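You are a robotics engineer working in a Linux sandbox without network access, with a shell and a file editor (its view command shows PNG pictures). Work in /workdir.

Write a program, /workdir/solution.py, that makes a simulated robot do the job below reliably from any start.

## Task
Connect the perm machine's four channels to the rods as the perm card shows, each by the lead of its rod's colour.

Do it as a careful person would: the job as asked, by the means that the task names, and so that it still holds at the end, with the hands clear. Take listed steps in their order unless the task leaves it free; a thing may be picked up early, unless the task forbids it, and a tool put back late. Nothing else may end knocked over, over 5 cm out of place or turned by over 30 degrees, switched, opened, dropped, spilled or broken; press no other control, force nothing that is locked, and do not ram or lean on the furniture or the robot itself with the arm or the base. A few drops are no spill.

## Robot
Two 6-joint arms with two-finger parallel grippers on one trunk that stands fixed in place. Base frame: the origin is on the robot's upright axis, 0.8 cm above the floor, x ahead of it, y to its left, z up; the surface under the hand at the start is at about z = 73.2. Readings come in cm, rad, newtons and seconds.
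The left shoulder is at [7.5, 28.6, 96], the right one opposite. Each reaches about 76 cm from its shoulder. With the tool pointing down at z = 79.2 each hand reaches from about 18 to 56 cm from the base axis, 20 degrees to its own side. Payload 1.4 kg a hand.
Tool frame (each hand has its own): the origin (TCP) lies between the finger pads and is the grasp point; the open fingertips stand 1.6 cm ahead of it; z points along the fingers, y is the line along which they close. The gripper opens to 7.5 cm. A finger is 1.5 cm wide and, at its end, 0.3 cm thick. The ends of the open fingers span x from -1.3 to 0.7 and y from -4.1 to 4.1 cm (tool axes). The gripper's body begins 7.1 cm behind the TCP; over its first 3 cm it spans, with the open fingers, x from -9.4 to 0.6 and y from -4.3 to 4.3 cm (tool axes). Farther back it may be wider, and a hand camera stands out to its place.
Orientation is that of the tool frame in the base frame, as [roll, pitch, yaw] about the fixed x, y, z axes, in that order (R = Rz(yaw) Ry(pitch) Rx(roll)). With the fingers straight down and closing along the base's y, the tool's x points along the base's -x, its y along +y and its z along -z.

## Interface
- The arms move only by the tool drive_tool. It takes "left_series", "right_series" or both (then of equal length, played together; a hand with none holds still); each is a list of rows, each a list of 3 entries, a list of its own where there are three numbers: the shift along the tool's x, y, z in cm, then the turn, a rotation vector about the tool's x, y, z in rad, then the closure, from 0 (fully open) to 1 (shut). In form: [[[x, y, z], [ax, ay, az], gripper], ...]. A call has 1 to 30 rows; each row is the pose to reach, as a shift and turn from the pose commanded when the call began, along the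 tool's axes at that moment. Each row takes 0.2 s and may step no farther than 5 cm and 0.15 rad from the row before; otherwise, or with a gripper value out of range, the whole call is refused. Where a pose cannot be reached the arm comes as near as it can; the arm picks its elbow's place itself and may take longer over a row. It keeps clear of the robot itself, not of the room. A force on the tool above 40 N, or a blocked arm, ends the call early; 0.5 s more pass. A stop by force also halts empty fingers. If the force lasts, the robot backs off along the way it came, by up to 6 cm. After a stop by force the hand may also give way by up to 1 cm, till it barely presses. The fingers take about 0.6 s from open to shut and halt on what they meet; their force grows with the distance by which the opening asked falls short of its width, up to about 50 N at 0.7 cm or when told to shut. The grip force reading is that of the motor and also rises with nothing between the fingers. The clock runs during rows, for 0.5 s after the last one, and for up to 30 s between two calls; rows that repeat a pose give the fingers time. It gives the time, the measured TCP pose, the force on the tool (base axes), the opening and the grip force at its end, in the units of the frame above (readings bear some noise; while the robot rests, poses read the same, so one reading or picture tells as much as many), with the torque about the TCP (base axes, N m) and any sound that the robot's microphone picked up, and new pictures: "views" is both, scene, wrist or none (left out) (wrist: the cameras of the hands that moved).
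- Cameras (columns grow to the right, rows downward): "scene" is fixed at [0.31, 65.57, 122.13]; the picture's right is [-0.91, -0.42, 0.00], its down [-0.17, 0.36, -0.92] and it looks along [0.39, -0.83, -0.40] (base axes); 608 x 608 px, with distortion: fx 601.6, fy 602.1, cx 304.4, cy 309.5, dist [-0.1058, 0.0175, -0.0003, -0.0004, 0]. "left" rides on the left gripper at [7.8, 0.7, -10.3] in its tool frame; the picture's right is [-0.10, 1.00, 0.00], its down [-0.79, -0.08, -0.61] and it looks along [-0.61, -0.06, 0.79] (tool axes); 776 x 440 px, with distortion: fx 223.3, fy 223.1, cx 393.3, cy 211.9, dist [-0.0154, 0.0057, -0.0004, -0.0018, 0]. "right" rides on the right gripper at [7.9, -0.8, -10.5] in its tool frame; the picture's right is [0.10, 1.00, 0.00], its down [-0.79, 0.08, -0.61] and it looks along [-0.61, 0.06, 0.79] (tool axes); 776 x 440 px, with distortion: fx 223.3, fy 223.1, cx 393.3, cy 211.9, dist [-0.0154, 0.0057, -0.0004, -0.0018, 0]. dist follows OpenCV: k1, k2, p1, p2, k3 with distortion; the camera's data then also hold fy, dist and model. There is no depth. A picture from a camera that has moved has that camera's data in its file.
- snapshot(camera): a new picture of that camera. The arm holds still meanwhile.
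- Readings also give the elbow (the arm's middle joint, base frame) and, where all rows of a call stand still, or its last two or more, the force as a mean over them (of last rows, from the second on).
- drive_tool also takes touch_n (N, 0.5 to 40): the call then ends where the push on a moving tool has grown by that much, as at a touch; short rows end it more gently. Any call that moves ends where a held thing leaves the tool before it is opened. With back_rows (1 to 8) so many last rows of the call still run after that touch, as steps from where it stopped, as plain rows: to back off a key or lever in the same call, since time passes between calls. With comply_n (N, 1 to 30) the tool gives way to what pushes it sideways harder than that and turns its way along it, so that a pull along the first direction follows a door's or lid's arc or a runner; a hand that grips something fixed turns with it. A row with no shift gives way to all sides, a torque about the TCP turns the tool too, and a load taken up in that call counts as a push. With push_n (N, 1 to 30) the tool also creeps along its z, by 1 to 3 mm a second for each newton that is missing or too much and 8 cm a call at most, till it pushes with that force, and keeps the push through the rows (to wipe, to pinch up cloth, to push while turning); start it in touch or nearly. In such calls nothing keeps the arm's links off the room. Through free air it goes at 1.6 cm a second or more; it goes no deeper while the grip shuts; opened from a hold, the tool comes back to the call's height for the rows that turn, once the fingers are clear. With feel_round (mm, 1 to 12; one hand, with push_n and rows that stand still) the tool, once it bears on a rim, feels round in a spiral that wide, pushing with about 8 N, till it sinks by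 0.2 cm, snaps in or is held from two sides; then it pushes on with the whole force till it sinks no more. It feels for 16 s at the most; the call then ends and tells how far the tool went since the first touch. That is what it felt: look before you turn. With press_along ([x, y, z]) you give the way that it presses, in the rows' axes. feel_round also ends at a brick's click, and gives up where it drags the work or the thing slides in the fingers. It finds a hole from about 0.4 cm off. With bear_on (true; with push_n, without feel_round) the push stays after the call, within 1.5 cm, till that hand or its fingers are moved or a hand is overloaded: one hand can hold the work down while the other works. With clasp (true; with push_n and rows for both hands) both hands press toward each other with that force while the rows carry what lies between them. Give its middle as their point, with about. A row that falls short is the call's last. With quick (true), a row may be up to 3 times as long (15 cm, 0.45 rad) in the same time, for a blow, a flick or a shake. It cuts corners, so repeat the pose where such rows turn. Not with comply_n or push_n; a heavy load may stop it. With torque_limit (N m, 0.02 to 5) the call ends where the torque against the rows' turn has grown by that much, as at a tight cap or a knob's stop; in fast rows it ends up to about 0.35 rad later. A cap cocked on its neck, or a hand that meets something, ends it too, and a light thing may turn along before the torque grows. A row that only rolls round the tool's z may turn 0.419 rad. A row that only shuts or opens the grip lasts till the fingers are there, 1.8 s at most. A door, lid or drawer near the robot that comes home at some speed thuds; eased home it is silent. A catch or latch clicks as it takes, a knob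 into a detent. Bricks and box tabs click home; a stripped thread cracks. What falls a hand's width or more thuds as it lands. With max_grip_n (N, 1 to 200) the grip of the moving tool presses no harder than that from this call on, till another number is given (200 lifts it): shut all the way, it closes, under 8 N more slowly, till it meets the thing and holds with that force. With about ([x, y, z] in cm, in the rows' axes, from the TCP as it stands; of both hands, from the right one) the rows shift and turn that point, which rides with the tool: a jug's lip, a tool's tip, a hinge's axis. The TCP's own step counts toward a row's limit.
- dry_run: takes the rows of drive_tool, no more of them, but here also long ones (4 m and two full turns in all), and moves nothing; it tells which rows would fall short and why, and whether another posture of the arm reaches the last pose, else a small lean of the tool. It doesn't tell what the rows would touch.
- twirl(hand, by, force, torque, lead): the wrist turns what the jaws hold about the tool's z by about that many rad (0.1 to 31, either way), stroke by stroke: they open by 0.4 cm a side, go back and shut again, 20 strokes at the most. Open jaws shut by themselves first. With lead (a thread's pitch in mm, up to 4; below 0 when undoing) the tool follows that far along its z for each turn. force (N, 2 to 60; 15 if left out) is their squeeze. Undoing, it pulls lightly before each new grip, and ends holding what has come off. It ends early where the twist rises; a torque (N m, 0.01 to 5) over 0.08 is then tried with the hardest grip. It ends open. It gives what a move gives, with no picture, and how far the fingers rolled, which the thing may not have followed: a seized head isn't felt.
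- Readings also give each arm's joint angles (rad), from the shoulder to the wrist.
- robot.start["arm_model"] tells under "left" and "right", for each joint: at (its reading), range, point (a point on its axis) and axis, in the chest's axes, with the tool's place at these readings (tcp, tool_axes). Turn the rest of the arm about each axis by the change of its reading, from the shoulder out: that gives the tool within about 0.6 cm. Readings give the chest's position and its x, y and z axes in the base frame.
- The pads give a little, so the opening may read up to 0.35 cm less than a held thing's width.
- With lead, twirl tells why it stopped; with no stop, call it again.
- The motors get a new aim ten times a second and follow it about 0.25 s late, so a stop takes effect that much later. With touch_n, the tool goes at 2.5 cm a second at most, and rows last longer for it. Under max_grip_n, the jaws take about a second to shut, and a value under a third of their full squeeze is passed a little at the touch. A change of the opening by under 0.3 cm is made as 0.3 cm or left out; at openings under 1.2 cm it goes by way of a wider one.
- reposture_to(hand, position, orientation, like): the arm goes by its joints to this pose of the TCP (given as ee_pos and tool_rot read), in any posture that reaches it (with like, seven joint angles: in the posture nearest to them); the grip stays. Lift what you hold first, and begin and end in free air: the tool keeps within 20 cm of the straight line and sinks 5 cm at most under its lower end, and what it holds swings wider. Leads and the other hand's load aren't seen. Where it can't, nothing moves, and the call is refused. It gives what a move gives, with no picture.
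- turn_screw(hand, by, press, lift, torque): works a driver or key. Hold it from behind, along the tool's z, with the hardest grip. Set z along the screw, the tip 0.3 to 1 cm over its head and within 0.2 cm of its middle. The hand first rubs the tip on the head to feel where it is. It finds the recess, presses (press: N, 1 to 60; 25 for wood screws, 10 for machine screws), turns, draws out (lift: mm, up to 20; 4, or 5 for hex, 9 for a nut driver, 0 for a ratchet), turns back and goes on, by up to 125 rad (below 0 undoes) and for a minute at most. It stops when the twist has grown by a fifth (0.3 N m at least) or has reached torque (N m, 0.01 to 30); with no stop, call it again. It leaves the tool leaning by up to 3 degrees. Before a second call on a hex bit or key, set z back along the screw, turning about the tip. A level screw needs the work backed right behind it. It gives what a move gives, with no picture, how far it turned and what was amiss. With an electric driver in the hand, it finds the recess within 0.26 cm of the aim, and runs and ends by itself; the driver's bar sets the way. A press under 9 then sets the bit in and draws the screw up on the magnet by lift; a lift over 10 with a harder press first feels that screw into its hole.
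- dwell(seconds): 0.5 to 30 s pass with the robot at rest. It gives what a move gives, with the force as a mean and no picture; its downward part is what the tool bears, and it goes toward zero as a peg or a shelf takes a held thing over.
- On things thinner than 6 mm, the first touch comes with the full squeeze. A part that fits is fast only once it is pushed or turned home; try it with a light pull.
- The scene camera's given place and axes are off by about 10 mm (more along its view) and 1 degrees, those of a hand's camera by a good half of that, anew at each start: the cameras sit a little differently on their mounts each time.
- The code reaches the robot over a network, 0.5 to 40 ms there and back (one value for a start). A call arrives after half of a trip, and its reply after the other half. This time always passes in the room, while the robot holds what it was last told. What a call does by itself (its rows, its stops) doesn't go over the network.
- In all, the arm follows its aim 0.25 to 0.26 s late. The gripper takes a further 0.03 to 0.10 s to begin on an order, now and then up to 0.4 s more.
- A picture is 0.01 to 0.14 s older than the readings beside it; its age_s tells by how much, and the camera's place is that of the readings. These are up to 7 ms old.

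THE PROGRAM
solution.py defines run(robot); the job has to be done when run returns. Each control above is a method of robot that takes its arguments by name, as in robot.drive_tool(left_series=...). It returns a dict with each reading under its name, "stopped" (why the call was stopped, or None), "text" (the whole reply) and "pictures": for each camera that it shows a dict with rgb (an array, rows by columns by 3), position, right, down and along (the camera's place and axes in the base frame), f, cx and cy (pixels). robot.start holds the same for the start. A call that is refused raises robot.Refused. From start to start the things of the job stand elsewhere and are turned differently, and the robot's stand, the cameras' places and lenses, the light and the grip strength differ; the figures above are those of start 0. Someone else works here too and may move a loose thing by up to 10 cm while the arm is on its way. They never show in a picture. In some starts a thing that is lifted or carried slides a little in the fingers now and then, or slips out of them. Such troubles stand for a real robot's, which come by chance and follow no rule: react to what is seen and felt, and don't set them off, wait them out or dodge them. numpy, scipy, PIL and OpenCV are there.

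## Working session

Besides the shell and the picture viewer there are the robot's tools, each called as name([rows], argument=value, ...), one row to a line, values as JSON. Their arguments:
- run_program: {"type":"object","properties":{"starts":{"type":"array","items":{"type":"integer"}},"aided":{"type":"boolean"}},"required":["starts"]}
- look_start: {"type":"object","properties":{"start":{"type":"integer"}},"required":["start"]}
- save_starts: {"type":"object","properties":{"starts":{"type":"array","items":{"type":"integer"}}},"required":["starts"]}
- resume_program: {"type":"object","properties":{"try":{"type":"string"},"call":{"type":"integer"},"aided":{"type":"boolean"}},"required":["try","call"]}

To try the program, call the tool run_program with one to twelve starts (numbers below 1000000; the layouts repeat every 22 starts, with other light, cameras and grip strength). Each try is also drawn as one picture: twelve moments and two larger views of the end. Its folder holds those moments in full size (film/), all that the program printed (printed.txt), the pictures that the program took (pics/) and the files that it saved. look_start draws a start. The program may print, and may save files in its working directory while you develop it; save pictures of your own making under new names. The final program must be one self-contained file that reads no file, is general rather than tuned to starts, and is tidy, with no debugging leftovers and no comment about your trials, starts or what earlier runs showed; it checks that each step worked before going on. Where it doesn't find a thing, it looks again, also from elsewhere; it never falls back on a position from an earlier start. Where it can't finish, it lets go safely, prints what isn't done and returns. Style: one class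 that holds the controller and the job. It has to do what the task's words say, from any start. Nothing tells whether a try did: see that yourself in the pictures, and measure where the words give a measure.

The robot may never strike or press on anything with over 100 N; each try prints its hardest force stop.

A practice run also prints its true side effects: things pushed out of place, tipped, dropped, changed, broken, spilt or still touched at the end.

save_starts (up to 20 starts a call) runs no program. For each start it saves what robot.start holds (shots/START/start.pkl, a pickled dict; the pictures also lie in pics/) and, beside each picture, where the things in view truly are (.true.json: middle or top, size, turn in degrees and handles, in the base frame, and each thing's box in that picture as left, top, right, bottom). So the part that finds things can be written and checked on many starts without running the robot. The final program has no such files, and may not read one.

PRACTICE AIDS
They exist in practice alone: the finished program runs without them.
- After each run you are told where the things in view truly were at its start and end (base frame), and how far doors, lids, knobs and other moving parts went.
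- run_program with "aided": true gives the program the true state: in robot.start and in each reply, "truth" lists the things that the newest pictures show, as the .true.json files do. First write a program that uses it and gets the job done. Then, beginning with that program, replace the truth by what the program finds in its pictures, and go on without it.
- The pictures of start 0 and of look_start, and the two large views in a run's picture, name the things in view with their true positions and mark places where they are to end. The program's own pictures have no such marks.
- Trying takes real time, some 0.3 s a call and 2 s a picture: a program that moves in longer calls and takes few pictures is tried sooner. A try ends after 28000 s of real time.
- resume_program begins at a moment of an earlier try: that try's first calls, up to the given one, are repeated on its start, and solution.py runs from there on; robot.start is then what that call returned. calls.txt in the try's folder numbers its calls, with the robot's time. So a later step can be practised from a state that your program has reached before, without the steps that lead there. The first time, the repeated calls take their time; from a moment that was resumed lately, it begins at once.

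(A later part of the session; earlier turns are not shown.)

```bash
cd /workdir; cat src/15_travel* src/20_filter* src/30_pictures*
```

```text
    def hand_points(self, opening, loaded=False):
        finger = FINGER + [0, opening / 2, 0]
        plug = place(self.pose("held"), lattice((-2.5, 0, PIN_TIP[0]), (-.6, .6), (-.6, .6)))
        return np.vstack([finger, finger * [1, -1, 1], HOUSING] + [plug] * loaded)

    def clearance(self, points):
        """How far points stay from the units, the seated plugs, the card and the robot's trunk."""
        gaps = [box_distance(points, np.array([-20, -36, 0]), np.array([14, 36, 93])).min()]
        for unit in self.known:
            boxes = [self.unit_box(unit)[[0, -1]]]
            boxes += [SOCKETS[index] + [(-4.5, -.7, -4), (0, .7, .7)] for name, index in self.seated if name == unit]
            if unit == "holder":
                boxes.append(np.array([(15, -26, 0), (45, 26, 28)]))
            local = place(invert(self.pose(unit)), points)
            gaps += [box_distance(local, *box).min() for box in boxes]
        return min(gaps)

    def route(self, hand, start, goal):
        """A way between two postures that keeps clear of things, or None."""
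        points = self.hand_points(self.opening(hand), self.holding == hand)
        ends = [self.hand_pose(hand, motors) for motors in (start, goal)]
        for lift, back in ((7.5, 0), (8, 5), (12, 0), (12, 8), (17, 0), (17, 8), (22, 3)):
            legs = []
            for motors, pose in zip((start, goal), ends):
                rise = max(0, self.state[TABLE] + lift - pose[0][2])
                shift = np.array([-np.clip(pose[0][0] - 34, 0, back), 0, rise])
                legs.append(self.line(hand, motors, shifted(pose, shift), 10) if norm(shift) > .5 else [motors])
            if None in legs:
                continue
            path = legs[0] + self.swing(legs[0][-1], legs[1][-1]) + legs[1][-2::-1] + [goal]
            poses = [ends[0]] + [self.hand_pose(hand, motors) for motors in path]
            gaps = np.array([min(self.clearance(cloud), cloud[:, 2].min() - self.state[TABLE] - 1.5)
                             for cloud in (place(pose, points) for pose in poses)])
            places = np.array([pose[0] for pose in poses])
            wanted = np.minimum(*(gaps[end] - .3 + .2 * norm(places - places[end]) for end in (0, -1)))
            if (gaps > np.minimum(wanted, 2)).all():
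                return path
        return None

    def go(self, hand, goal, hold=4):
        """Take an arm to a posture by a clear way."""
        if self.arms[hand].adrift:
            self.relax(hand)
        path = self.route(hand, self.motors(hand), goal)
        return path is not None and self.follow(hand, path, hold)

    def travel(self, hand, pose):
        """Take a hand to a pose, with the other one out of its way unless that is busy."""
        goal = self.reach(hand, pose)
        if goal is None:
            return False
        for other in self.at_work - {hand, self.holding}:
            if not self.arms[other].load.any():
                self.park(other)
        self.at_work.add(hand)
        for _ in range(2):
            if not self.go(hand, goal):
                return False
            shift, axes = compose(invert(pose), self.hand_pose(hand))
            if self.holding == hand or norm(shift) < 1.5 and norm(turn_vector(axes)) < .05:
                return True
            self.arms[hand].adrift = True
        return norm(shift) < 2.5

    def relax(self, hand):
        """Make the pose where a hand is its commanded one, after the robot has changed that by itself."""
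        self.note("NOTE relax", self.arms[hand].command - self.motors(hand))  #D
        motors, reading = self.motors(hand), self.reading
        with suppress(self.robot.Refused):
            self.take(self.robot.reposture_to(hand=hand, position=reading[hand + "_ee_pos"],
                                              orientation=reading[hand + "_tool_rot"],
                                              like=reading[hand + "_joint angles"]))
            self.arms[hand].command, self.arms[hand].adrift = motors, False

    def park(self, hand):
        goal = self.reach(hand, (np.array([28, 50 * SIDE[hand], 99]), axes_of(0, -.15)))
        for _ in range(3):
            if self.go(hand, goal, 0):
                self.at_work.discard(hand)
                return
            self.slide(hand, shifted(self.hand_pose(hand), [-2, 0, 4]))
        raise Trouble(f"the {hand} hand can't get out of the way")

    # ------------------------------------------------------------------ the filter

    def assume(self, name, values, spread):
        slot = SLOTS[name]
        self.state[slot] = values
        self.covariance[slot] = 0
        self.covariance[:, slot] = 0
        self.loosen(name, spread)

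    def loosen(self, name, spread):
        self.covariance[SLOTS[name], SLOTS[name]] += np.diag(np.square(spread))

    def assume_pose(self, name, pose, spread):
        origin = pose[0] - (0 if name == "held" else self.state[TABLE] * UP)
        self.assume(name, np.r_[origin, Rotation.from_matrix(pose[1]).as_euler("ZYX")], spread)

    def pose(self, name, state=None):
        """A thing's pose in the base frame; that of the held plug in the hand frame."""
        state = self.state if state is None else state
        values = state[SLOTS[name]]
        return values[:3] + (0 if name == "held" else state[TABLE] * UP), axes_of(*values[3:])

    def camera(self, shot, frame=None, state=None):
        """The pose of a shot's camera in a thing's frame, the hand's, or the base frame."""
        state = self.state if state is None else state
        mount = state[SLOTS["mount", shot.hand]]
        pose = compose(self.arms[shot.hand].camera, (mount[:3], turn(mount[3:])))
        if frame not in ("hand", "held"):
            pose = compose(self.links(shot.hand, shot.angles + self.joint_error(shot.hand, state))[0], pose)
        return pose if frame in (None, "hand") else compose(invert(self.pose(frame, state)), pose)

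    def sensitivity(self, shot, frame, state):
        """How the camera shifts and turns in that frame with each entry of the state."""
        origin, axes = self.camera(shot, frame, state)
        slopes = np.zeros((6, len(state)))
        names = [("mount", shot.hand)] + [frame] * (frame != "hand")
        if frame not in ("hand", "held"):
            names.append(("offset", shot.hand))
        for i in np.r_[(TABLE, *(SLOTS[name] for name in names))]:
            moved = self.camera(shot, frame, state + 1e-5 * (np.arange(len(state)) == i))
            spin = moved[1] @ axes.T
            slopes[:, i] = np.r_[moved[0] - origin, spin[2, 1], spin[0, 2], spin[1, 0]] / 1e-5
        slopes[:, SLOTS["play", shot.hand]] = slopes[:, SLOTS["offset", shot.hand]]
        return slopes

    def correct(self, shot, frame, state, points, normals, offsets, weights):
        """One Kalman step on how far model points lie off in the picture, along their normals."""
        camera = self.camera(shot, frame, state)
        here = self.project(shot, camera, points)
        pull = np.stack([((self.project(shot, camera, points + 1e-3 * way) - here) * normals).sum(1) / 1e-3
                         for way in np.eye(3)], 1)
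        rows = -np.c_[pull, np.cross(points - camera[0], pull)]
        slopes = self.sensitivity(shot, frame, state)
        information = rows.T @ (rows * weights[:, None]) @ slopes
        spread = self.covariance @ slopes.T
        gain = spread @ np.linalg.inv(np.eye(6) + information @ spread)
        covariance = self.covariance - gain @ information @ self.covariance
        change = gain @ (rows.T @ (weights * offsets) + information @ (state - self.state))
        moved = slopes @ change
        surprise = moved @ np.linalg.solve(slopes @ spread + 1e-10 * np.eye(6), moved)
        return self.state + change, (covariance + covariance.T) / 2, surprise

    def explain(self, shot, frame, points, pixels):
        """The likeliest state that puts points of a thing near these pixels."""
        guess = self.state
        for _ in range(4):
            miss = pixels - self.project(shot, self.camera(shot, frame, guess), points)
            guess = self.correct(shot, frame, guess, np.repeat(points, 2, 0), np.tile(np.eye(2), (len(points), 1)),
                                 miss.ravel(), np.full(miss.size, .3))[0]
        return guess

    def fit(self, shot, frame, state=None, radii=(5, 4, 3, 2, 2)):
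        """Fit a thing's outlines to a shot's edges; nothing is kept until the fit is accepted."""
        state = self.state if state is None else state
        result = SimpleNamespace(match=0., surprise=0., count=0)
        for radius in radii:
            camera = self.camera(shot, frame, state)
            points, normals, tones, noise = self.outlines(shot, frame, state)
            if len(points) < 12:
                return SimpleNamespace(match=0., surprise=0., count=0)
            offsets, found = self.find_edges(shot, self.project(shot, camera, points), normals, tones, radius)
            weights = found / (1 + (offsets / (.45 * radius)) ** 2) ** 2 / noise ** 2
            state, covariance, surprise = self.correct(shot, frame, state, points, normals, offsets, weights)
            result = SimpleNamespace(state=state, covariance=covariance, surprise=surprise, count=len(points),
                                     match=np.mean(found & (abs(offsets) < np.maximum(1, 1.3 * noise))))
        return result

    def accept(self, result, match=.65, surprise=40):
        if result.match < match or result.surprise > surprise:
            return False
        self.state, self.covariance = result.state, result.covariance
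        return True

    # ------------------------------------------------------------------ pictures

    def look(self, hand):
        """A new picture, white-balanced on the grey gripper."""
        picture = self.robot.snapshot(camera=hand)["pictures"][hand]
        motors = self.motors(hand)
        shot = SimpleNamespace(
            hand=hand, angles=motors + self.droop(hand, motors), opening=self.opening(hand),
            rgb=np.asarray(picture["rgb"], np.float32), holding=self.holding == hand, backdrop=None,
            focal=np.array([picture["f"], picture.get("fy", picture["f"])]),
            centre=np.array([picture["cx"], picture["cy"]]), dist=np.array(picture.get("dist", np.zeros(5))))
        housing = lattice([-.6], np.linspace(-2.5, 2.5, 30), np.linspace(6.5, 8, 10))
        grey = self.arms[hand].grey
        grey += sample(shot.rgb, self.project(shot, self.camera(shot, "hand"), housing)).mean(0)
        shot.rgb = shot.rgb * np.clip(grey.mean() / grey, .75, 1.35).astype(np.float32)
        shot.smooth = cv2.GaussianBlur(shot.rgb, (0, 0), 1.2)
        shot.masks = self.colour_masks(cv2.GaussianBlur(shot.rgb, (0, 0), .6))
        return shot

    @staticmethod
    def project(shot, camera, points):
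        seen = (points - camera[0]) @ camera[1]
        depth = np.maximum(seen[..., 2], .3)
        x, y = seen[..., 0] / depth, seen[..., 1] / depth
        k1, k2, p1, p2, k3 = shot.dist
        square = np.minimum(x * x + y * y, 6)
        gain = 1 + square * (k1 + square * (k2 + square * k3)) + np.clip(2 * (p1 * y + p2 * x), -.1, .1)
        return np.stack([x * gain + p2 * square, y * gain + p1 * square], -1) * shot.focal + shot.centre

    @staticmethod
    def colour_masks(rgb):
        hue, strength, value = np.moveaxis(cv2.cvtColor(rgb, cv2.COLOR_RGB2HSV), -1, 0)
        masks = {"red": (strength > .52) & ((hue < 14) | (hue > 335)),
                 "yellow": (strength > .58) & (hue > 30) & (hue < 66),
                 "green": (strength > .33) & (hue > 85) & (hue < 165),
                 "blue": (strength > .42) & (hue > 200) & (hue < 245)}
        return {colour: np.float32(mask & (value > 28)) for colour, mask in masks.items()}

    def clear_view(self, shot, frame=None, state=None, units=False):
        """Where the view of a thing isn't blocked by the hand, by plugs or by the units."""
        solids = []
        if frame != "hand":
            camera, half = self.camera(shot, "hand", state), shot.opening / 2
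            wide = max(4.5, half + 2.3)
            solids += [(camera, lattice((-.7, 1.2), (-wide, wide), (5.2, 6))),
                       (camera, lattice((0, 6), (-4.5, 4.5), (6, 12)))]
            if frame != "held":
                finger = np.vstack([FINGER_EDGE, [(7, 0, 5.4), (-.6, 0, 5.4), (-.6, 0, 1)]]) + [0, half, 0]
                solids += [(camera, finger[part] * [1, side, 1]) for side in (1, -1)
                           for part in ([0, 1, 2, 6, 7, 8, 9], [2, 3, 4, 5, 6, 9])]
        if frame not in ("hand", "plug", "held"):
            cameras = [self.camera(shot, "held", state)] * shot.holding
            cameras += [compose(invert(self.seat(index)), self.camera(shot, unit, state))
                        for unit, index in self.seated]
            solids += [(camera, part) for camera in cameras for part in (PLUG_BODY, PLUG_BOOT)]
        if units:
            solids += [(self.camera(shot, unit, state), self.unit_box(unit)) for unit in self.known]
        clear = np.ones(shot.rgb.shape[:2], np.uint8)
        for camera, points in solids:
            points = points[(points - camera[0]) @ camera[1][:, 2] > .5]
            if len(points) > 2:
                cv2.fillConvexPoly(clear, cv2.convexHull(np.int32(self.project(shot, camera, points).round())), 0)
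        return cv2.erode(clear, np.ones((5, 5), np.uint8)).astype(np.float32)

    @staticmethod
    def seat(index, gap=0.):
        """The pose, in its unit, of a plug that lacks `gap` of being home."""
        return SOCKETS[index] - [PLUG_HALF[0] + gap, 0, 0], np.eye(3)

    @staticmethod
    def unit_box(unit):
        return lattice((0, UNIT_DEPTH), (-UNIT_WIDTH / 2, UNIT_WIDTH / 2), (0, UNIT_HEIGHT[unit]))

    def solids(self, shot, frame, camera):
        """A thing's parts as (points, tone inside, error of an edge in pixels, test for edges that count).

        Glossy faces lose their colour at a grazing angle, so of a part seen end on only the near end counts.
        """
        def end_on(point):
            return (point - camera[0])[0] > .9 * norm(point - camera[0])

        if frame == "machine":
            return ([(disc(socket, RING_RADIUS), TONES["light"], .6, None) for socket in SOCKETS]
                    + [(lattice([0], *panel), TONES["dark"], .8, None) for panel in (BAND, DISPLAY)])
        if frame == "holder":
            return [(CAP + socket, TONES[colour], 1., (lambda x, y, z: x < .2) if end_on(socket) else None)
                    for socket, colour in zip(SOCKETS, self.rods)]
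        tone = TONES[self.colour]
        if camera[0][0] > -.7 * norm(camera[0]):
            return [(PLUG_BODY, tone, .9, None)]
        reach = -.9 if end_on(0) else 2
        parts = [(PLUG_BODY, tone, .9, lambda x, y, z: (x < reach) & ((z > -.4) | (abs(y) > .4))),
                 (PLUG_BOOT[:32], np.subtract(TONES["dark"], tone), .9, lambda x, y, z: z > -.1)]
        if frame == "held" and shot.backdrop and end_on(0):
            tone = TONES["light"] if shot.backdrop == "holder" else tone
            parts.append((PLUG_BODY, tone, .7, lambda x, y, z: (x > 0) & (z > .5) & (abs(y) < .45)))
        return parts

    def shapes(self, shot, frame, camera):
        """The same, with each part's points cut down to the corners of its outline."""
        if frame == "hand":
            edge = FINGER_EDGE + [0, shot.opening / 2, 0]
            return [(corners, TONES["dark"], 1.2, None) for corners in (edge[::-1], edge * [1, -1, 1])]
        shapes = []
        for points, *rest in self.solids(shot, frame, camera):
            rim = cv2.convexHull(np.float32(self.project(shot, camera, points)), returnPoints=False).ravel()
            shapes.append((points[np.r_[rim, rim[0]]], *rest))
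        return shapes

    def outlines(self, shot, frame, state):
        """The visible points of those outlines, with their outward normals, tones and errors."""
        camera = self.camera(shot, frame, state)
        rows = []
        for corners, tone, noise, counts in self.shapes(shot, frame, camera):
            run = np.r_[0, np.cumsum(norm(np.diff(self.project(shot, camera, corners), axis=0)))]
            stops = np.linspace(1, run[-1] - 1, int(np.clip(run[-1] / 2, 16, 150)))
            before, points, after = (np.stack([np.interp(stops + step, run, c) for c in corners.T], 1)
                                     for step in (-.7, 0, .7))
            along = self.project(shot, camera, after) - self.project(shot, camera, before)
            normals = along[:, ::-1] * [1, -1] / (norm(along)[:, None] + 1e-9)
            part = np.c_[points, normals, np.tile([*tone, noise], (len(points), 1))]
            rows.append(part[counts(*points.T)] if counts else part)
        rows = np.vstack(rows)
        pixels = self.project(shot, camera, rows[:, :3])
        visible = sample(self.clear_view(shot, frame, state), pixels) > .99
        for colour in COLOURS:
            if frame == "machine" or frame == "plug" and colour != self.colour:
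                visible &= sample(shot.masks[colour], pixels - rows[:, 3:5]) < .3
        rows = rows[visible]
        return rows[:, :3], rows[:, 3:5], rows[:, 5:8], rows[:, 8]

    @staticmethod
    def find_edges(shot, pixels, normals, tones, radius):
        """How far along each normal the tone drops most steeply, and whether it drops at all."""
        steps = np.arange(-radius - 2, radius + 2.1, .5)
        profiles = sample(shot.rgb, pixels[:, None] + steps[:, None] * normals[:, None])
        drops = -2 * ndimage.gaussian_filter1d((profiles * tones[:, None]).sum(2), 1.6, order=1, mode="nearest")
        peaks = (drops == ndimage.maximum_filter1d(drops, 3)) & (abs(steps) <= radius + .5)
        scores = peaks * drops * np.exp(-.5 * (steps / radius) ** 2)
        best = np.clip(scores.argmax(1), 1, len(steps) - 2)
        before, top, after = (drops[np.arange(len(best)), best + step] for step in (-1, 0, 1))
        offsets = steps[best] + .25 * (before - after) / np.minimum(before - 2 * top + after, -1e-6)
        found = (scores.max(1) > 0) & (top > max(2., .2 * np.median(top)))
        return np.where(found, offsets, 0), found

    def best_shift(self, shot, frame, shifts, gap=2.5):
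        """The shift of a thing, in its own frame, that puts its outlines on the most contrast, and its score."""
        points, normals, tones, _ = self.outlines(shot, frame, self.state)
        if len(points) < 8:
            return np.zeros(3), 0.
        few = slice(None, None, len(points) // 60 + 1)
        pixels = self.project(shot, self.camera(shot, frame), points[few] + shifts[:, None])
        step = sample(shot.smooth, pixels - gap * normals[few]) - sample(shot.smooth, pixels + gap * normals[few])
        scores = np.tanh((step * tones[few]).sum(2) / 50).mean(1)
        return shifts[scores.argmax()], scores.max()

    def calibrate_mount(self, shot):
        """Find how the camera sits on the hand from the open fingers."""
        lens = self.arms[shot.hand].camera[1]
        across = np.arange(-1.6, 1.61, .2)
        shift = self.best_shift(shot, "hand", lattice(across, across, np.arange(-3, 3.1, .3)) @ lens.T, 3)[0]
        guess = self.state.copy()
        guess[SLOTS["mount", shot.hand]][:3] -= shift @ lens
        return self.accept(self.fit(shot, "hand", guess), .8)

    # ------------------------------------------------------------------ machine, holder and card

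    @staticmethod
    def front_pattern(unit, scale):
        """What a unit's front looks like, and the unit's points at the pattern's corners."""
        top = 11.45 if unit == "machine" else 6.65
        y, z = np.meshgrid(np.arange(10.3, -10.31, -1 / scale), np.arange(top, 1.05, -1 / scale))
        aside = abs(y[..., None] - SOCKETS[:, 1]).min(-1)
        radius = np.hypot(aside, z - SOCKETS[0, 2])
        pattern = 1. * (radius < CAP_RADIUS)
        if unit == "machine":
            pattern = np.ones_like(y)
            for (ys, zs), shade in ((BAND, .45), (DISPLAY, .15), (((0, 9.8), (7.75, 10.95)), .8)):
                pattern[(y > ys[0]) & (y < ys[1]) & (z > zs[0]) & (z < zs[1])] = shade
            pattern[(aside < .4) & (z > 4.85) & (z < 6.35)] = .7
            pattern[radius < RING_RADIUS] = .9
        corners = lattice([0], y[0, [0, -1]], z[[0, -1], 0])
        return cv2.GaussianBlur(pattern.astype(np.float32), (0, 0), .6), corners

    def search_unit(self, shot, unit):
        """Find a unit anywhere before the robot by the pattern of its front."""
        scale = 2.5
        pattern, corners = self.front_pattern(unit, scale)
        image = shot.rgb.mean(2) / 128 if unit == "machine" else sum(shot.masks.values())
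        image = cv2.GaussianBlur(image, (0, 0), 1)
        camera = self.camera(shot)
        y, z = np.meshgrid(np.arange(42, -42, -1 / scale), np.arange(19, -8, -1 / scale))
        spots = np.int32(lattice((0, pattern.shape[1] - 1), (0, pattern.shape[0] - 1)))
        grain = np.float32(np.indices(y.shape).sum(0) % 2 * .1)  # keeps blank areas from correlating
        hits = []
        for distance, yaw, roll in lattice(15 * 1.06 ** np.arange(22), np.arange(-2, 3) * .24, np.arange(-2, 3) * .06):
            middle = np.array([camera[0][0] + distance, camera[0][1], self.state[TABLE]])
            plane = place((middle, axes_of(yaw, 0, roll)), np.stack([0 * y, y, z], -1))
            scores = cv2.matchTemplate(sample(image, self.project(shot, camera, plane)) + grain, pattern,
                                       cv2.TM_CCOEFF_NORMED)
            row, column = np.unravel_index(scores.argmax(), scores.shape)
            hits.append((scores[row, column], yaw, plane[row + spots[:, 1], column + spots[:, 0]]))
        saved = self.state.copy(), self.covariance.copy(), self.rods
        for _, yaw, spanned in sorted(hits, key=lambda hit: -hit[0])[:6]:
            self.assume(unit, [*spanned.mean(0)[:2], .02, yaw, 0, 0], [8, 8, .1, .3, .012, .01])
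            guess = self.explain(shot, unit, corners, self.project(shot, camera, spanned))
            if unit == "holder" and saved[2] is None:
                caps = self.project(shot, self.camera(shot, unit, guess), np.array([disc(s, 1) for s in SOCKETS]))
                shares = np.array([sample(shot.masks[colour], caps).mean(1) for colour in COLOURS])
                self.rods = [COLOURS[i] for i in shares.argmax(0)]
                if len(set(self.rods)) < 4:
                    continue
            result = self.fit(shot, unit, guess, WIDE_SEARCH)
            if result.count > 60 and self.accept(result, .75):
                self.known.add(unit)
                return True
        self.state, self.covariance, self.rods = saved
        return False

    def track_unit(self, shot, unit):
        """Refine a unit's pose, if it shows where it is thought to be or near there."""
        if unit not in self.known:
            return False
        result = self.fit(shot, unit)
        if result.count < 40:
            return False
        if self.accept(result, .8):
            return True
        across = np.arange(-4.2, 4.3, .3)
        shift = self.best_shift(shot, unit, lattice(np.arange(-3, 3.1), across, across))[0]
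        corners = self.front_pattern(unit, 1)[1]
        guess = self.explain(shot, unit, corners, self.project(shot, self.camera(shot, unit), corners + shift))
        result = self.fit(shot, unit, guess, WIDE_SEARCH)
        return result.count >= 40 and self.accept(result, .68)
```

```bash
cd /workdir; cat src/40_* src/50_* 
```

```text
    def pursue(self, shot, unit, guesses):
        """Find a unit that a hand pushes; the first guess is where it stood, the second where it would be taken."""
        results = []
        for pose in guesses:
            self.assume_pose(unit, pose, PUSHED_SPREAD)
            results.append(self.fit(shot, unit, radii=WIDE_SEARCH))
            if results[-1].match > .85:
                break
        self.note("pursue", np.array([r.match for r in results]))  #D
        if self.accept(max(results, key=lambda result: result.match), .55):
            return True
        self.assume_pose(unit, guesses[1], PUSHED_SPREAD)
        return self.track_unit(shot, unit)

    def read_card(self, shot):
        """The colours of the dots in the card's four lines, from the top, if they all show."""
        if "holder" not in self.known:
            return None
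        y, z = np.meshgrid(np.arange(32, -32, -.2), np.arange(30, -4, -.2))
        pixels = self.project(shot, self.camera(shot, "holder"), np.stack([22 + .45 * z, y, z], -1))
        clear = sample(self.clear_view(shot, units=True), pixels)
        marks = []
        for colour in COLOURS:
            inked = np.uint8(sample(shot.masks[colour], pixels) * clear > .4)
            _, _, sizes, middles = cv2.connectedComponentsWithStats(cv2.erode(inked, np.ones((5, 5), np.uint8)))
            marks.append(middles[1:][np.argsort(-sizes[1:, 4])[:4]])
        for choice in itertools.product(*marks):
            order = np.argsort([middle[1] for middle in choice])
            steps = np.diff(np.array(choice)[order], axis=0)
            across, down = steps.mean(0)
            if 12 < down < 32 and abs(across) < .6 * down and norm(steps - steps.mean(0)).max() < .25 * down:
                return [COLOURS[i] for i in order]
        return None

    # ------------------------------------------------------------------ leads

    def thickness(self, shot, points):
        """How deep, in cm, points lie in a patch of the current colour; below 0 where they don't show."""
        camera = self.camera(shot)
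        pixels = self.project(shot, camera, points)
        depth = (points - camera[0]) @ camera[1][:, 2]
        bridge = cv2.getStructuringElement(cv2.MORPH_ELLIPSE, (9, 9))
        mask = cv2.morphologyEx(np.uint8(shot.masks[self.colour]), cv2.MORPH_CLOSE, bridge)
        inside = np.maximum(sample(cv2.distanceTransform(mask, cv2.DIST_L2, 5), pixels) - .4, 0)
        steep = (camera[0] - points)[..., 2] > .25 * norm(camera[0] - points)
        shown = (sample(self.clear_view(shot, units=True), pixels) > .5) & steep & (depth > 0)
        return np.where(shown, inside * depth / shot.focal[0], -1)

    def spot_plugs(self, shot, colours):
        """The patches in a shot that may be plugs; those that aren't plainly lying ones have no quality."""
        points = TABLE_GRID + (self.state[TABLE] + PLUG_HALF[2]) * UP
        plugs = []
        for self.colour in colours:
            thickness = self.thickness(shot, points)
            labels, count = ndimage.label(thickness > .42)
            for label in range(1, min(count, 15) + 1):
                blob = labels == label
                if .5 < thickness[blob].max() < 1.9:
                    pose, quality = self.measure_plug(shot, np.average(points[blob], 0, thickness[blob] - .4))
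                    plugs.append(SimpleNamespace(colour=self.colour, pose=pose, quality=quality, shot=shot))
        return plugs

    def fit_plug(self, shot, pose, turns, radius, attitudes=ATTITUDES):
        """Fit a plug near a pose, starting from the best of these turns about the upright.

        A twisted or raised cord may keep the plug from lying flat.
        """
        raised = pose[0][2] > self.state[TABLE] + PLUG_HALF[2] + .5
        spread, near, results = RAISED_SPREAD if raised else LYING_SPREAD, np.arange(-radius, radius + .01, .2), []
        for pitch, roll in attitudes:
            origin, guesses = pose[0].copy(), []
            posed = (pose if raised else level(pose))[1] @ axes_of(0, pitch, roll)
            if not raised:
                origin[2] = self.state[TABLE] - (PLUG_BODY @ posed[2]).min()
            for axes in (axes_of(yaw) @ posed for yaw in turns):
                self.assume_pose("plug", (origin, axes), spread)
                shift, score = self.best_shift(shot, "plug", lattice(near, near, [0]) @ axes, 2)
                guesses.append((score, (origin + axes @ shift, axes)))
            self.assume_pose("plug", max(guesses, key=lambda guess: guess[0])[1], spread)
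            results.append(self.fit(shot, "plug", radii=(3, 3, 2, 2)))
            results[-1].match -= .06 * (pitch != 0) + .06 * (roll != 0)
            if results[-1].match > .82:
                break
        return max(results, key=lambda result: result.match)

    def measure_plug(self, shot, middle):
        """The pose of a lying plug whose body shows about here, and how well it shows."""
        nothing = (middle, np.eye(3)), 0.
        if self.fit_plug(shot, nothing[0], np.arange(12) * np.pi / 12, .8, ATTITUDES[:1]).match < .4:
            return nothing
        middle, axes = self.pose("plug")
        ends = [self.cord_end(shot, (middle, axes @ axes_of(half))) for half in (0, np.pi)]
        result = self.fit_plug(shot, (middle, axes), np.pi * np.argmax(ends) + np.array([-.2, 0, .2]), .4)
        if result.match < .72 or result.surprise > 25 or max(ends) < .6:
            return nothing
        camera = self.camera(shot, "plug", result.state)
        axis = self.project(shot, camera, lattice(np.linspace(-3, 3, 9), [0], [0]))
        filled = self.filled(shot, camera)
        if sample(self.clear_view(shot), axis).min() < .5 or filled < .35:
            return nothing
        quality = result.match * filled * min(1, .3 + abs(ends[0] - ends[1])) / norm(camera[0])
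        return level(self.pose("plug", result.state)), quality

    def filled(self, shot, camera):
        """How much of a plug's body has its colour, for a camera in the plug's frame."""
        body = lattice(np.linspace(-1, 1, 6), (-.4, 0, .4), (-.4, 0, .4))
        return sample(shot.masks[self.colour], self.project(shot, camera, body)).mean()

    def cord_end(self, shot, pose):
        """How much the back of a plug in this pose looks like a dark boot with a cord."""
        camera = compose(invert(pose), self.camera(shot))
        boot = self.project(shot, camera, lattice((-1.9, -2.1, -2.3), (-.15, 0, .15), [.1]))
        body = self.project(shot, camera, lattice((-.8, 0, .8), [0], [0]))
        dark = 1 - sample(shot.rgb, boot).max(1).mean() / (sample(shot.rgb, body).max(1).mean() + 1)
        cord = self.project(shot, camera, lattice((-2.8, -3.2, -3.6), np.linspace(-.4, .4, 7), [-.1]))
        return np.clip(dark, -.2, .6) * 2 + sample(shot.masks[self.colour], cord).reshape(3, -1).max(1).mean()

    def cross_check(self, plug, shots):
        """Follow the line of sight to a plug in the other shots: it may be none, or hang over a cord."""
        self.colour = plug.colour
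        sight = self.camera(plug.shot)[0] - plug.pose[0]
        line = plug.pose[0] + np.arange(0, 6, .15)[:, None] * sight / sight[2]
        thickness = np.array([self.thickness(shot, line) for shot in shots])
        votes = np.where(thickness < 0, 0, np.minimum(thickness, .8) - .25).sum(0)
        best = votes.argmax()
        witnesses = [shot for shot, row in zip(shots, thickness) if row[best] > .3]
        if plug.quality and votes[0] > max(0, votes[best] - .12 * len(witnesses)):
            return
        plug.quality = 0.
        known = any(old.colour == plug.colour and norm(old.pose[0] - line[best]) < 2 for old in self.loose)
        if known or self.clearance(line[[best]]) < .3:
            return
        if votes[best] > self.glimpses.get(plug.colour, [0])[0]:
            self.glimpses[plug.colour] = votes[best], line[best]
        if len(witnesses) > 1 and votes[best] > .5:
            witnesses.sort(key=lambda shot: norm(self.camera(shot)[0] - line[best]))
            plug.pose, plug.quality = self.measure_raised_plug(witnesses[:4], line[best])
            self.note("NOTE raised", plug.colour, plug.pose[0], np.degrees(Rotation.from_matrix(plug.pose[1]).as_euler("ZYX")), plug.quality * 100, len(witnesses))  #D

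    def measure_raised_plug(self, shots, middle):
        """The pose of a plug in any attitude whose body several shots show here, and how well it shows."""
        def score(axes):
            self.assume_pose("plug", (middle, axes), RAISED_SPREAD)
            return sum(self.best_shift(shot, "plug", lattice(*[(-.3, 0, .3)] * 3), 2)[1]
                       + .2 * self.cord_end(shot, (middle, axes)) for shot in shots)

        attitudes = lattice(np.arange(16) * np.pi / 8, (-.4, 0, .4, .8, 1.2))
        self.assume_pose("plug", (middle, max((axes_of(*angles) for angles in attitudes), key=score)), RAISED_SPREAD)
        saved, matches = (self.state.copy(), self.covariance.copy()), []
        for shot in shots * 2:
            self.loosen("plug", [.1, .1, .1, .03, .03, .03])
            result = self.fit(shot, "plug", radii=(4, 3, 2))
            matches.append(result.match * self.accept(result, .45))
        pose, match = unrolled(self.pose("plug")), np.sort(matches[len(shots):])[-2]
        self.state, self.covariance = saved
        return pose, match / 100 * (match > .6)

    def cord_pieces(self, shots, z):
        """Poses along the cord of the current colour, where it runs fairly straight at about this height."""
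        points, votes = TABLE_GRID + z * UP, 0
        for shot in shots:
            thickness = self.thickness(shot, points)
            votes += np.where(thickness < 0, 0, np.where(ndimage.maximum_filter(thickness, 3) > 0, 1, -1))
        cord, pieces = points[votes > len(shots) / 5], []
        for point in cord[::len(cord) // 200 + 3]:
            near = cord[norm(cord - point) < 2]
            if len(near) > 20 and all(norm(near.mean(0) - old[0]) > .6 for old in pieces):
                spread, ways = np.linalg.eigh(np.cov(near[:, :2].T))
                if spread[1] > 4 * spread[0]:
                    pieces.append((near.mean(0), axes_of(np.arctan2(ways[1, 1], ways[0, 1]))))
        return pieces

    def crowding(self, shots, pose):
        """The share of the shots that agree on another lead where the fingers would come down on a piece of cord."""
        sweep = place(pose, lattice(np.arange(-2, 2.1, .4), np.arange(-2, 2.1, .4), np.arange(-.4, 4, .4)))
        pixels = [self.project(shot, self.camera(shot), sweep) for shot in shots]
        return max(np.mean([sample(shot.masks[colour], at) for shot, at in zip(shots, pixels)], 0).max()
                   for colour in COLOURS if colour != self.colour)

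    # ------------------------------------------------------------------ looking round

    def observe(self, hand):
        """Take a picture and bring the units' poses up to date with it."""
        shot = self.look(hand)
        shot.units = [unit for unit in UNITS if self.track_unit(shot, unit)]
        return shot

    def view(self, hand, frame, x, y, z, yaw, tilt):
        """Observe from a place given in a frame, with angles in degrees; None if the hand can't get there."""
        pose = compose(frame, (np.array([x, y, z]), axes_of(*np.radians([yaw, -tilt]))))
        return self.observe(hand) if self.travel(hand, pose) else None

    def survey(self):
        """Find the units, read the card, and learn each arm's errors from several views."""
        table = self.state[TABLE] * UP, np.eye(3)
        for hand, own in zip(SIDE, UNITS):
            side, calibrated = SIDE[hand], False
            for x, y, z, tilt in ((31, 14, 17, 28), (31, 2, 17, 35), (31, 28, 17, 35), (30, 8, 22, 40)):
                shot = self.view(hand, table, x, side * y, z, 0, tilt)
                if shot:
                    calibrated = calibrated or self.calibrate_mount(shot)
                    seen = [unit for unit in UNITS if unit in shot.units or self.search_unit(shot, unit)]
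                    if calibrated and own in seen:
                        break
            else:
                raise Trouble(f"the {hand} camera didn't find the {own}")
            self.arms[hand].closure = 1 - GRASP_OPENING / FULL_OPENING
            for x, y, z, yaw, tilt in ((-11, 0, 15, 0, 40), (-12, 9, 12, -25, 30), (-6, 0, 8, 0, 45),
                                       (-13, -9, 14, 30, 38), (-12, -12, 10, 60, 40), (-15, -4, 14, 0, 12)):
                shot = self.view(hand, self.pose(own), x, side * y, z, side * yaw, tilt)
                if shot:
                    for unit in set(UNITS) - self.known:
                        self.search_unit(shot, unit)
                    self.card = self.card or self.read_card(shot)
        for y, yaw in ((-10, -15), (8, 25), (-14, 0), (14, 15)):
            shot = not self.card and self.view("right", self.pose("holder"), -8, y, 16, yaw, 50)
            if shot:
                self.card = self.read_card(shot)
        if not self.card:
            raise Trouble("the card couldn't be read")

    def bench(self):
        """The point on the table between the two units' fronts."""
        return (self.pose("machine")[0] + self.pose("holder")[0]) / 2

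    def scan_views(self):
        """Shots of the table, one after another: before the units, beside them, then of what was only glimpsed."""
        first = min(self.at_work, default="left")
        other = OTHER[first]
        frame = self.bench() * [.5, 1, 1] + [9, 0, 0], np.eye(3)
        for hand, x, y, z, yaw, tilt in (
                (first, 0, 8, 15, 0, 8), (first, 0, -6, 13, -25, 22), (first, 11, 4, 15, -15, 12),
                (first, 0, 26, 14, 15, 10), (first, 17, 33, 16, -20, 30), (other, 0, 20, 14, 0, 8),
                (other, 17, 33, 16, -20, 30), (other, 6, 2, 14, -30, 15)):
            yield self.view(hand, frame, x, y * SIDE[hand], z, yaw * SIDE[hand], tilt)
        for _, point in [self.glimpses[colour] for colour in self.lacking() if colour in self.glimpses][:2]:
            hand = "left" if point[1] > 0 else "right"
            for yaw, tilt in ((0, 30), (.6, 20), (-.6, 20)):
                yield self.view(hand, (point, axes_of(self.bearing(hand, point) + yaw)), -6, 0, 14, 0, tilt)

    def lacking(self):
        """The leads with a loose plug that hasn't been found."""
        return [colour for colour in self.card if len(self.ends(colour)) < len(self.open_sockets(colour))]

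    def scan(self, least):
        """Look over the table from at least so many places, and on until the loose plugs are found."""
        wanted = [colour for colour in COLOURS if self.open_sockets(colour)]
        shots, sightings, covered = [], [], np.zeros(TABLE_GRID.shape[:2], bool)
        for number, shot in enumerate(self.scan_views(), 1):
            if shot:
                shots.append(shot)
                sightings += self.spot_plugs(shot, wanted)
                pixels = self.project(shot, self.camera(shot), TABLE_GRID + (self.state[TABLE] + .3) * UP)
                covered |= sample(sum(shot.masks.values()) * self.clear_view(shot, units=True), pixels) > .4
            if number >= least:
                self.gather(sightings, shots)
                if not self.lacking():
                    break
        self.table_points += [plug.pose[0] for plug in self.loose if plug.quality > .01]
        self.cords = cv2.distanceTransform(np.uint8(~covered), cv2.DIST_L2, 5) * CELL
        self.note("scan", len(shots), " ".join(f"{p.colour[0]}({p.pose[0][0]:.1f},{p.pose[0][1]:.1f},{np.degrees(heading(p.pose)):.0f})" for p in self.loose), shot and shot.units)  #D
        return shots

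    def gather(self, sightings, shots):
        """List the loose plugs, each by its best sighting."""
        self.loose, self.glimpses = [], {}
        for sighting in sorted(sightings, key=lambda plug: -plug.quality):
            plug = SimpleNamespace(**vars(sighting))
            if len(shots) > 2:
                self.cross_check(plug, shots)
            del plug.shot
            if plug.quality and all(old.colour != plug.colour or norm(old.pose[0] - plug.pose[0]) > 3
                                    for old in self.loose):
                self.loose.append(plug)

    def room(self, points):
        """How far points on the table lie from the nearest lead."""
        return sample(self.cords, (points[..., :2] - TABLE_GRID[0, 0, :2]) / CELL)

    def on_table(self, points):
        """How far points lie within the part of the table's top where things have been seen to rest."""
        borne = np.vstack(self.table_points + [place(self.pose(unit), self.unit_box(unit)) for unit in UNITS])
        edges = ConvexHull(np.vstack([borne[:, :2] + beside for beside in ((0, 0), (3, 15), (3, -15))])).equations
        return -(points[:, :2] @ edges[:, :2].T + edges[:, 2]).max(1)

    def before_units(self, points):
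        """How far points lie before the front of the nearer unit."""
        machine, holder = (place(invert(self.pose(unit)), points) for unit in UNITS)
        return -np.where(norm(machine) < norm(holder), machine[..., 0], holder[..., 0])

    def plug_depth(self, shot, socket):
        """How deep the pin of the right plug is in a socket; None if a shot doesn't show it there."""
        self.colour = self.colour_of(socket)
        seat, spread = self.socket_pose(socket, HOME_DEPTH), [.4, .1, .05, .03, .03, .2]
        self.assume_pose("plug", seat, spread)
        shift = self.best_shift(shot, "plug", lattice(np.arange(-1.1, .45, .1), [0], [0]), 2)[0]
        self.assume_pose("plug", shifted(seat, seat[1] @ shift), spread)
        result = self.fit(shot, "plug", radii=(3, 2, 2))
        filled = self.filled(shot, self.camera(shot, "plug"))
        self.note("depth", socket, result.count, result.match, filled, shift[0], place(invert(seat), self.pose("plug", getattr(result, "state", None))[0]))  #D
        if result.match < .45 or filled < .4:
            return None
        return HOME_DEPTH + place(invert(seat), self.pose("plug", result.state)[0])[0]

    def inspect(self):
        """See where the units stand, which sockets hold their plugs, and how deep."""
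        for own, unit in zip(SIDE, UNITS):
            sockets, depths, looks = [(unit, index) for index in range(4)], {}, 0
            first = min(self.at_work, default=own)
            for hand, *view in ((first, -2, 0, 15, -15 * SIDE[first] * (first != own), 30), (own, -2, 3, 15, 0, 30),
                                (own, -4, -6, 15, 25, 25), (own, -5, 6, 15, -25, 25), (own, -15, -4, 14, 0, 25)):
                shot = self.view(hand, level(self.pose(unit)), *view)
                if shot and self.refind_unit(shot, unit):
                    looks += 1
                    found = {socket: self.plug_depth(shot, socket) for socket in sockets if socket not in depths}
                    depths.update({socket: depth for socket, depth in found.items() if depth is not None})
                    if all(socket in depths for socket in sockets if socket in self.seated):
                        break
            if not looks:
                raise Trouble(f"the {unit} can't be found again")
            for socket in sockets * (looks > 1):
                self.seated.pop(socket, None)
            self.seated.update(depths)
```

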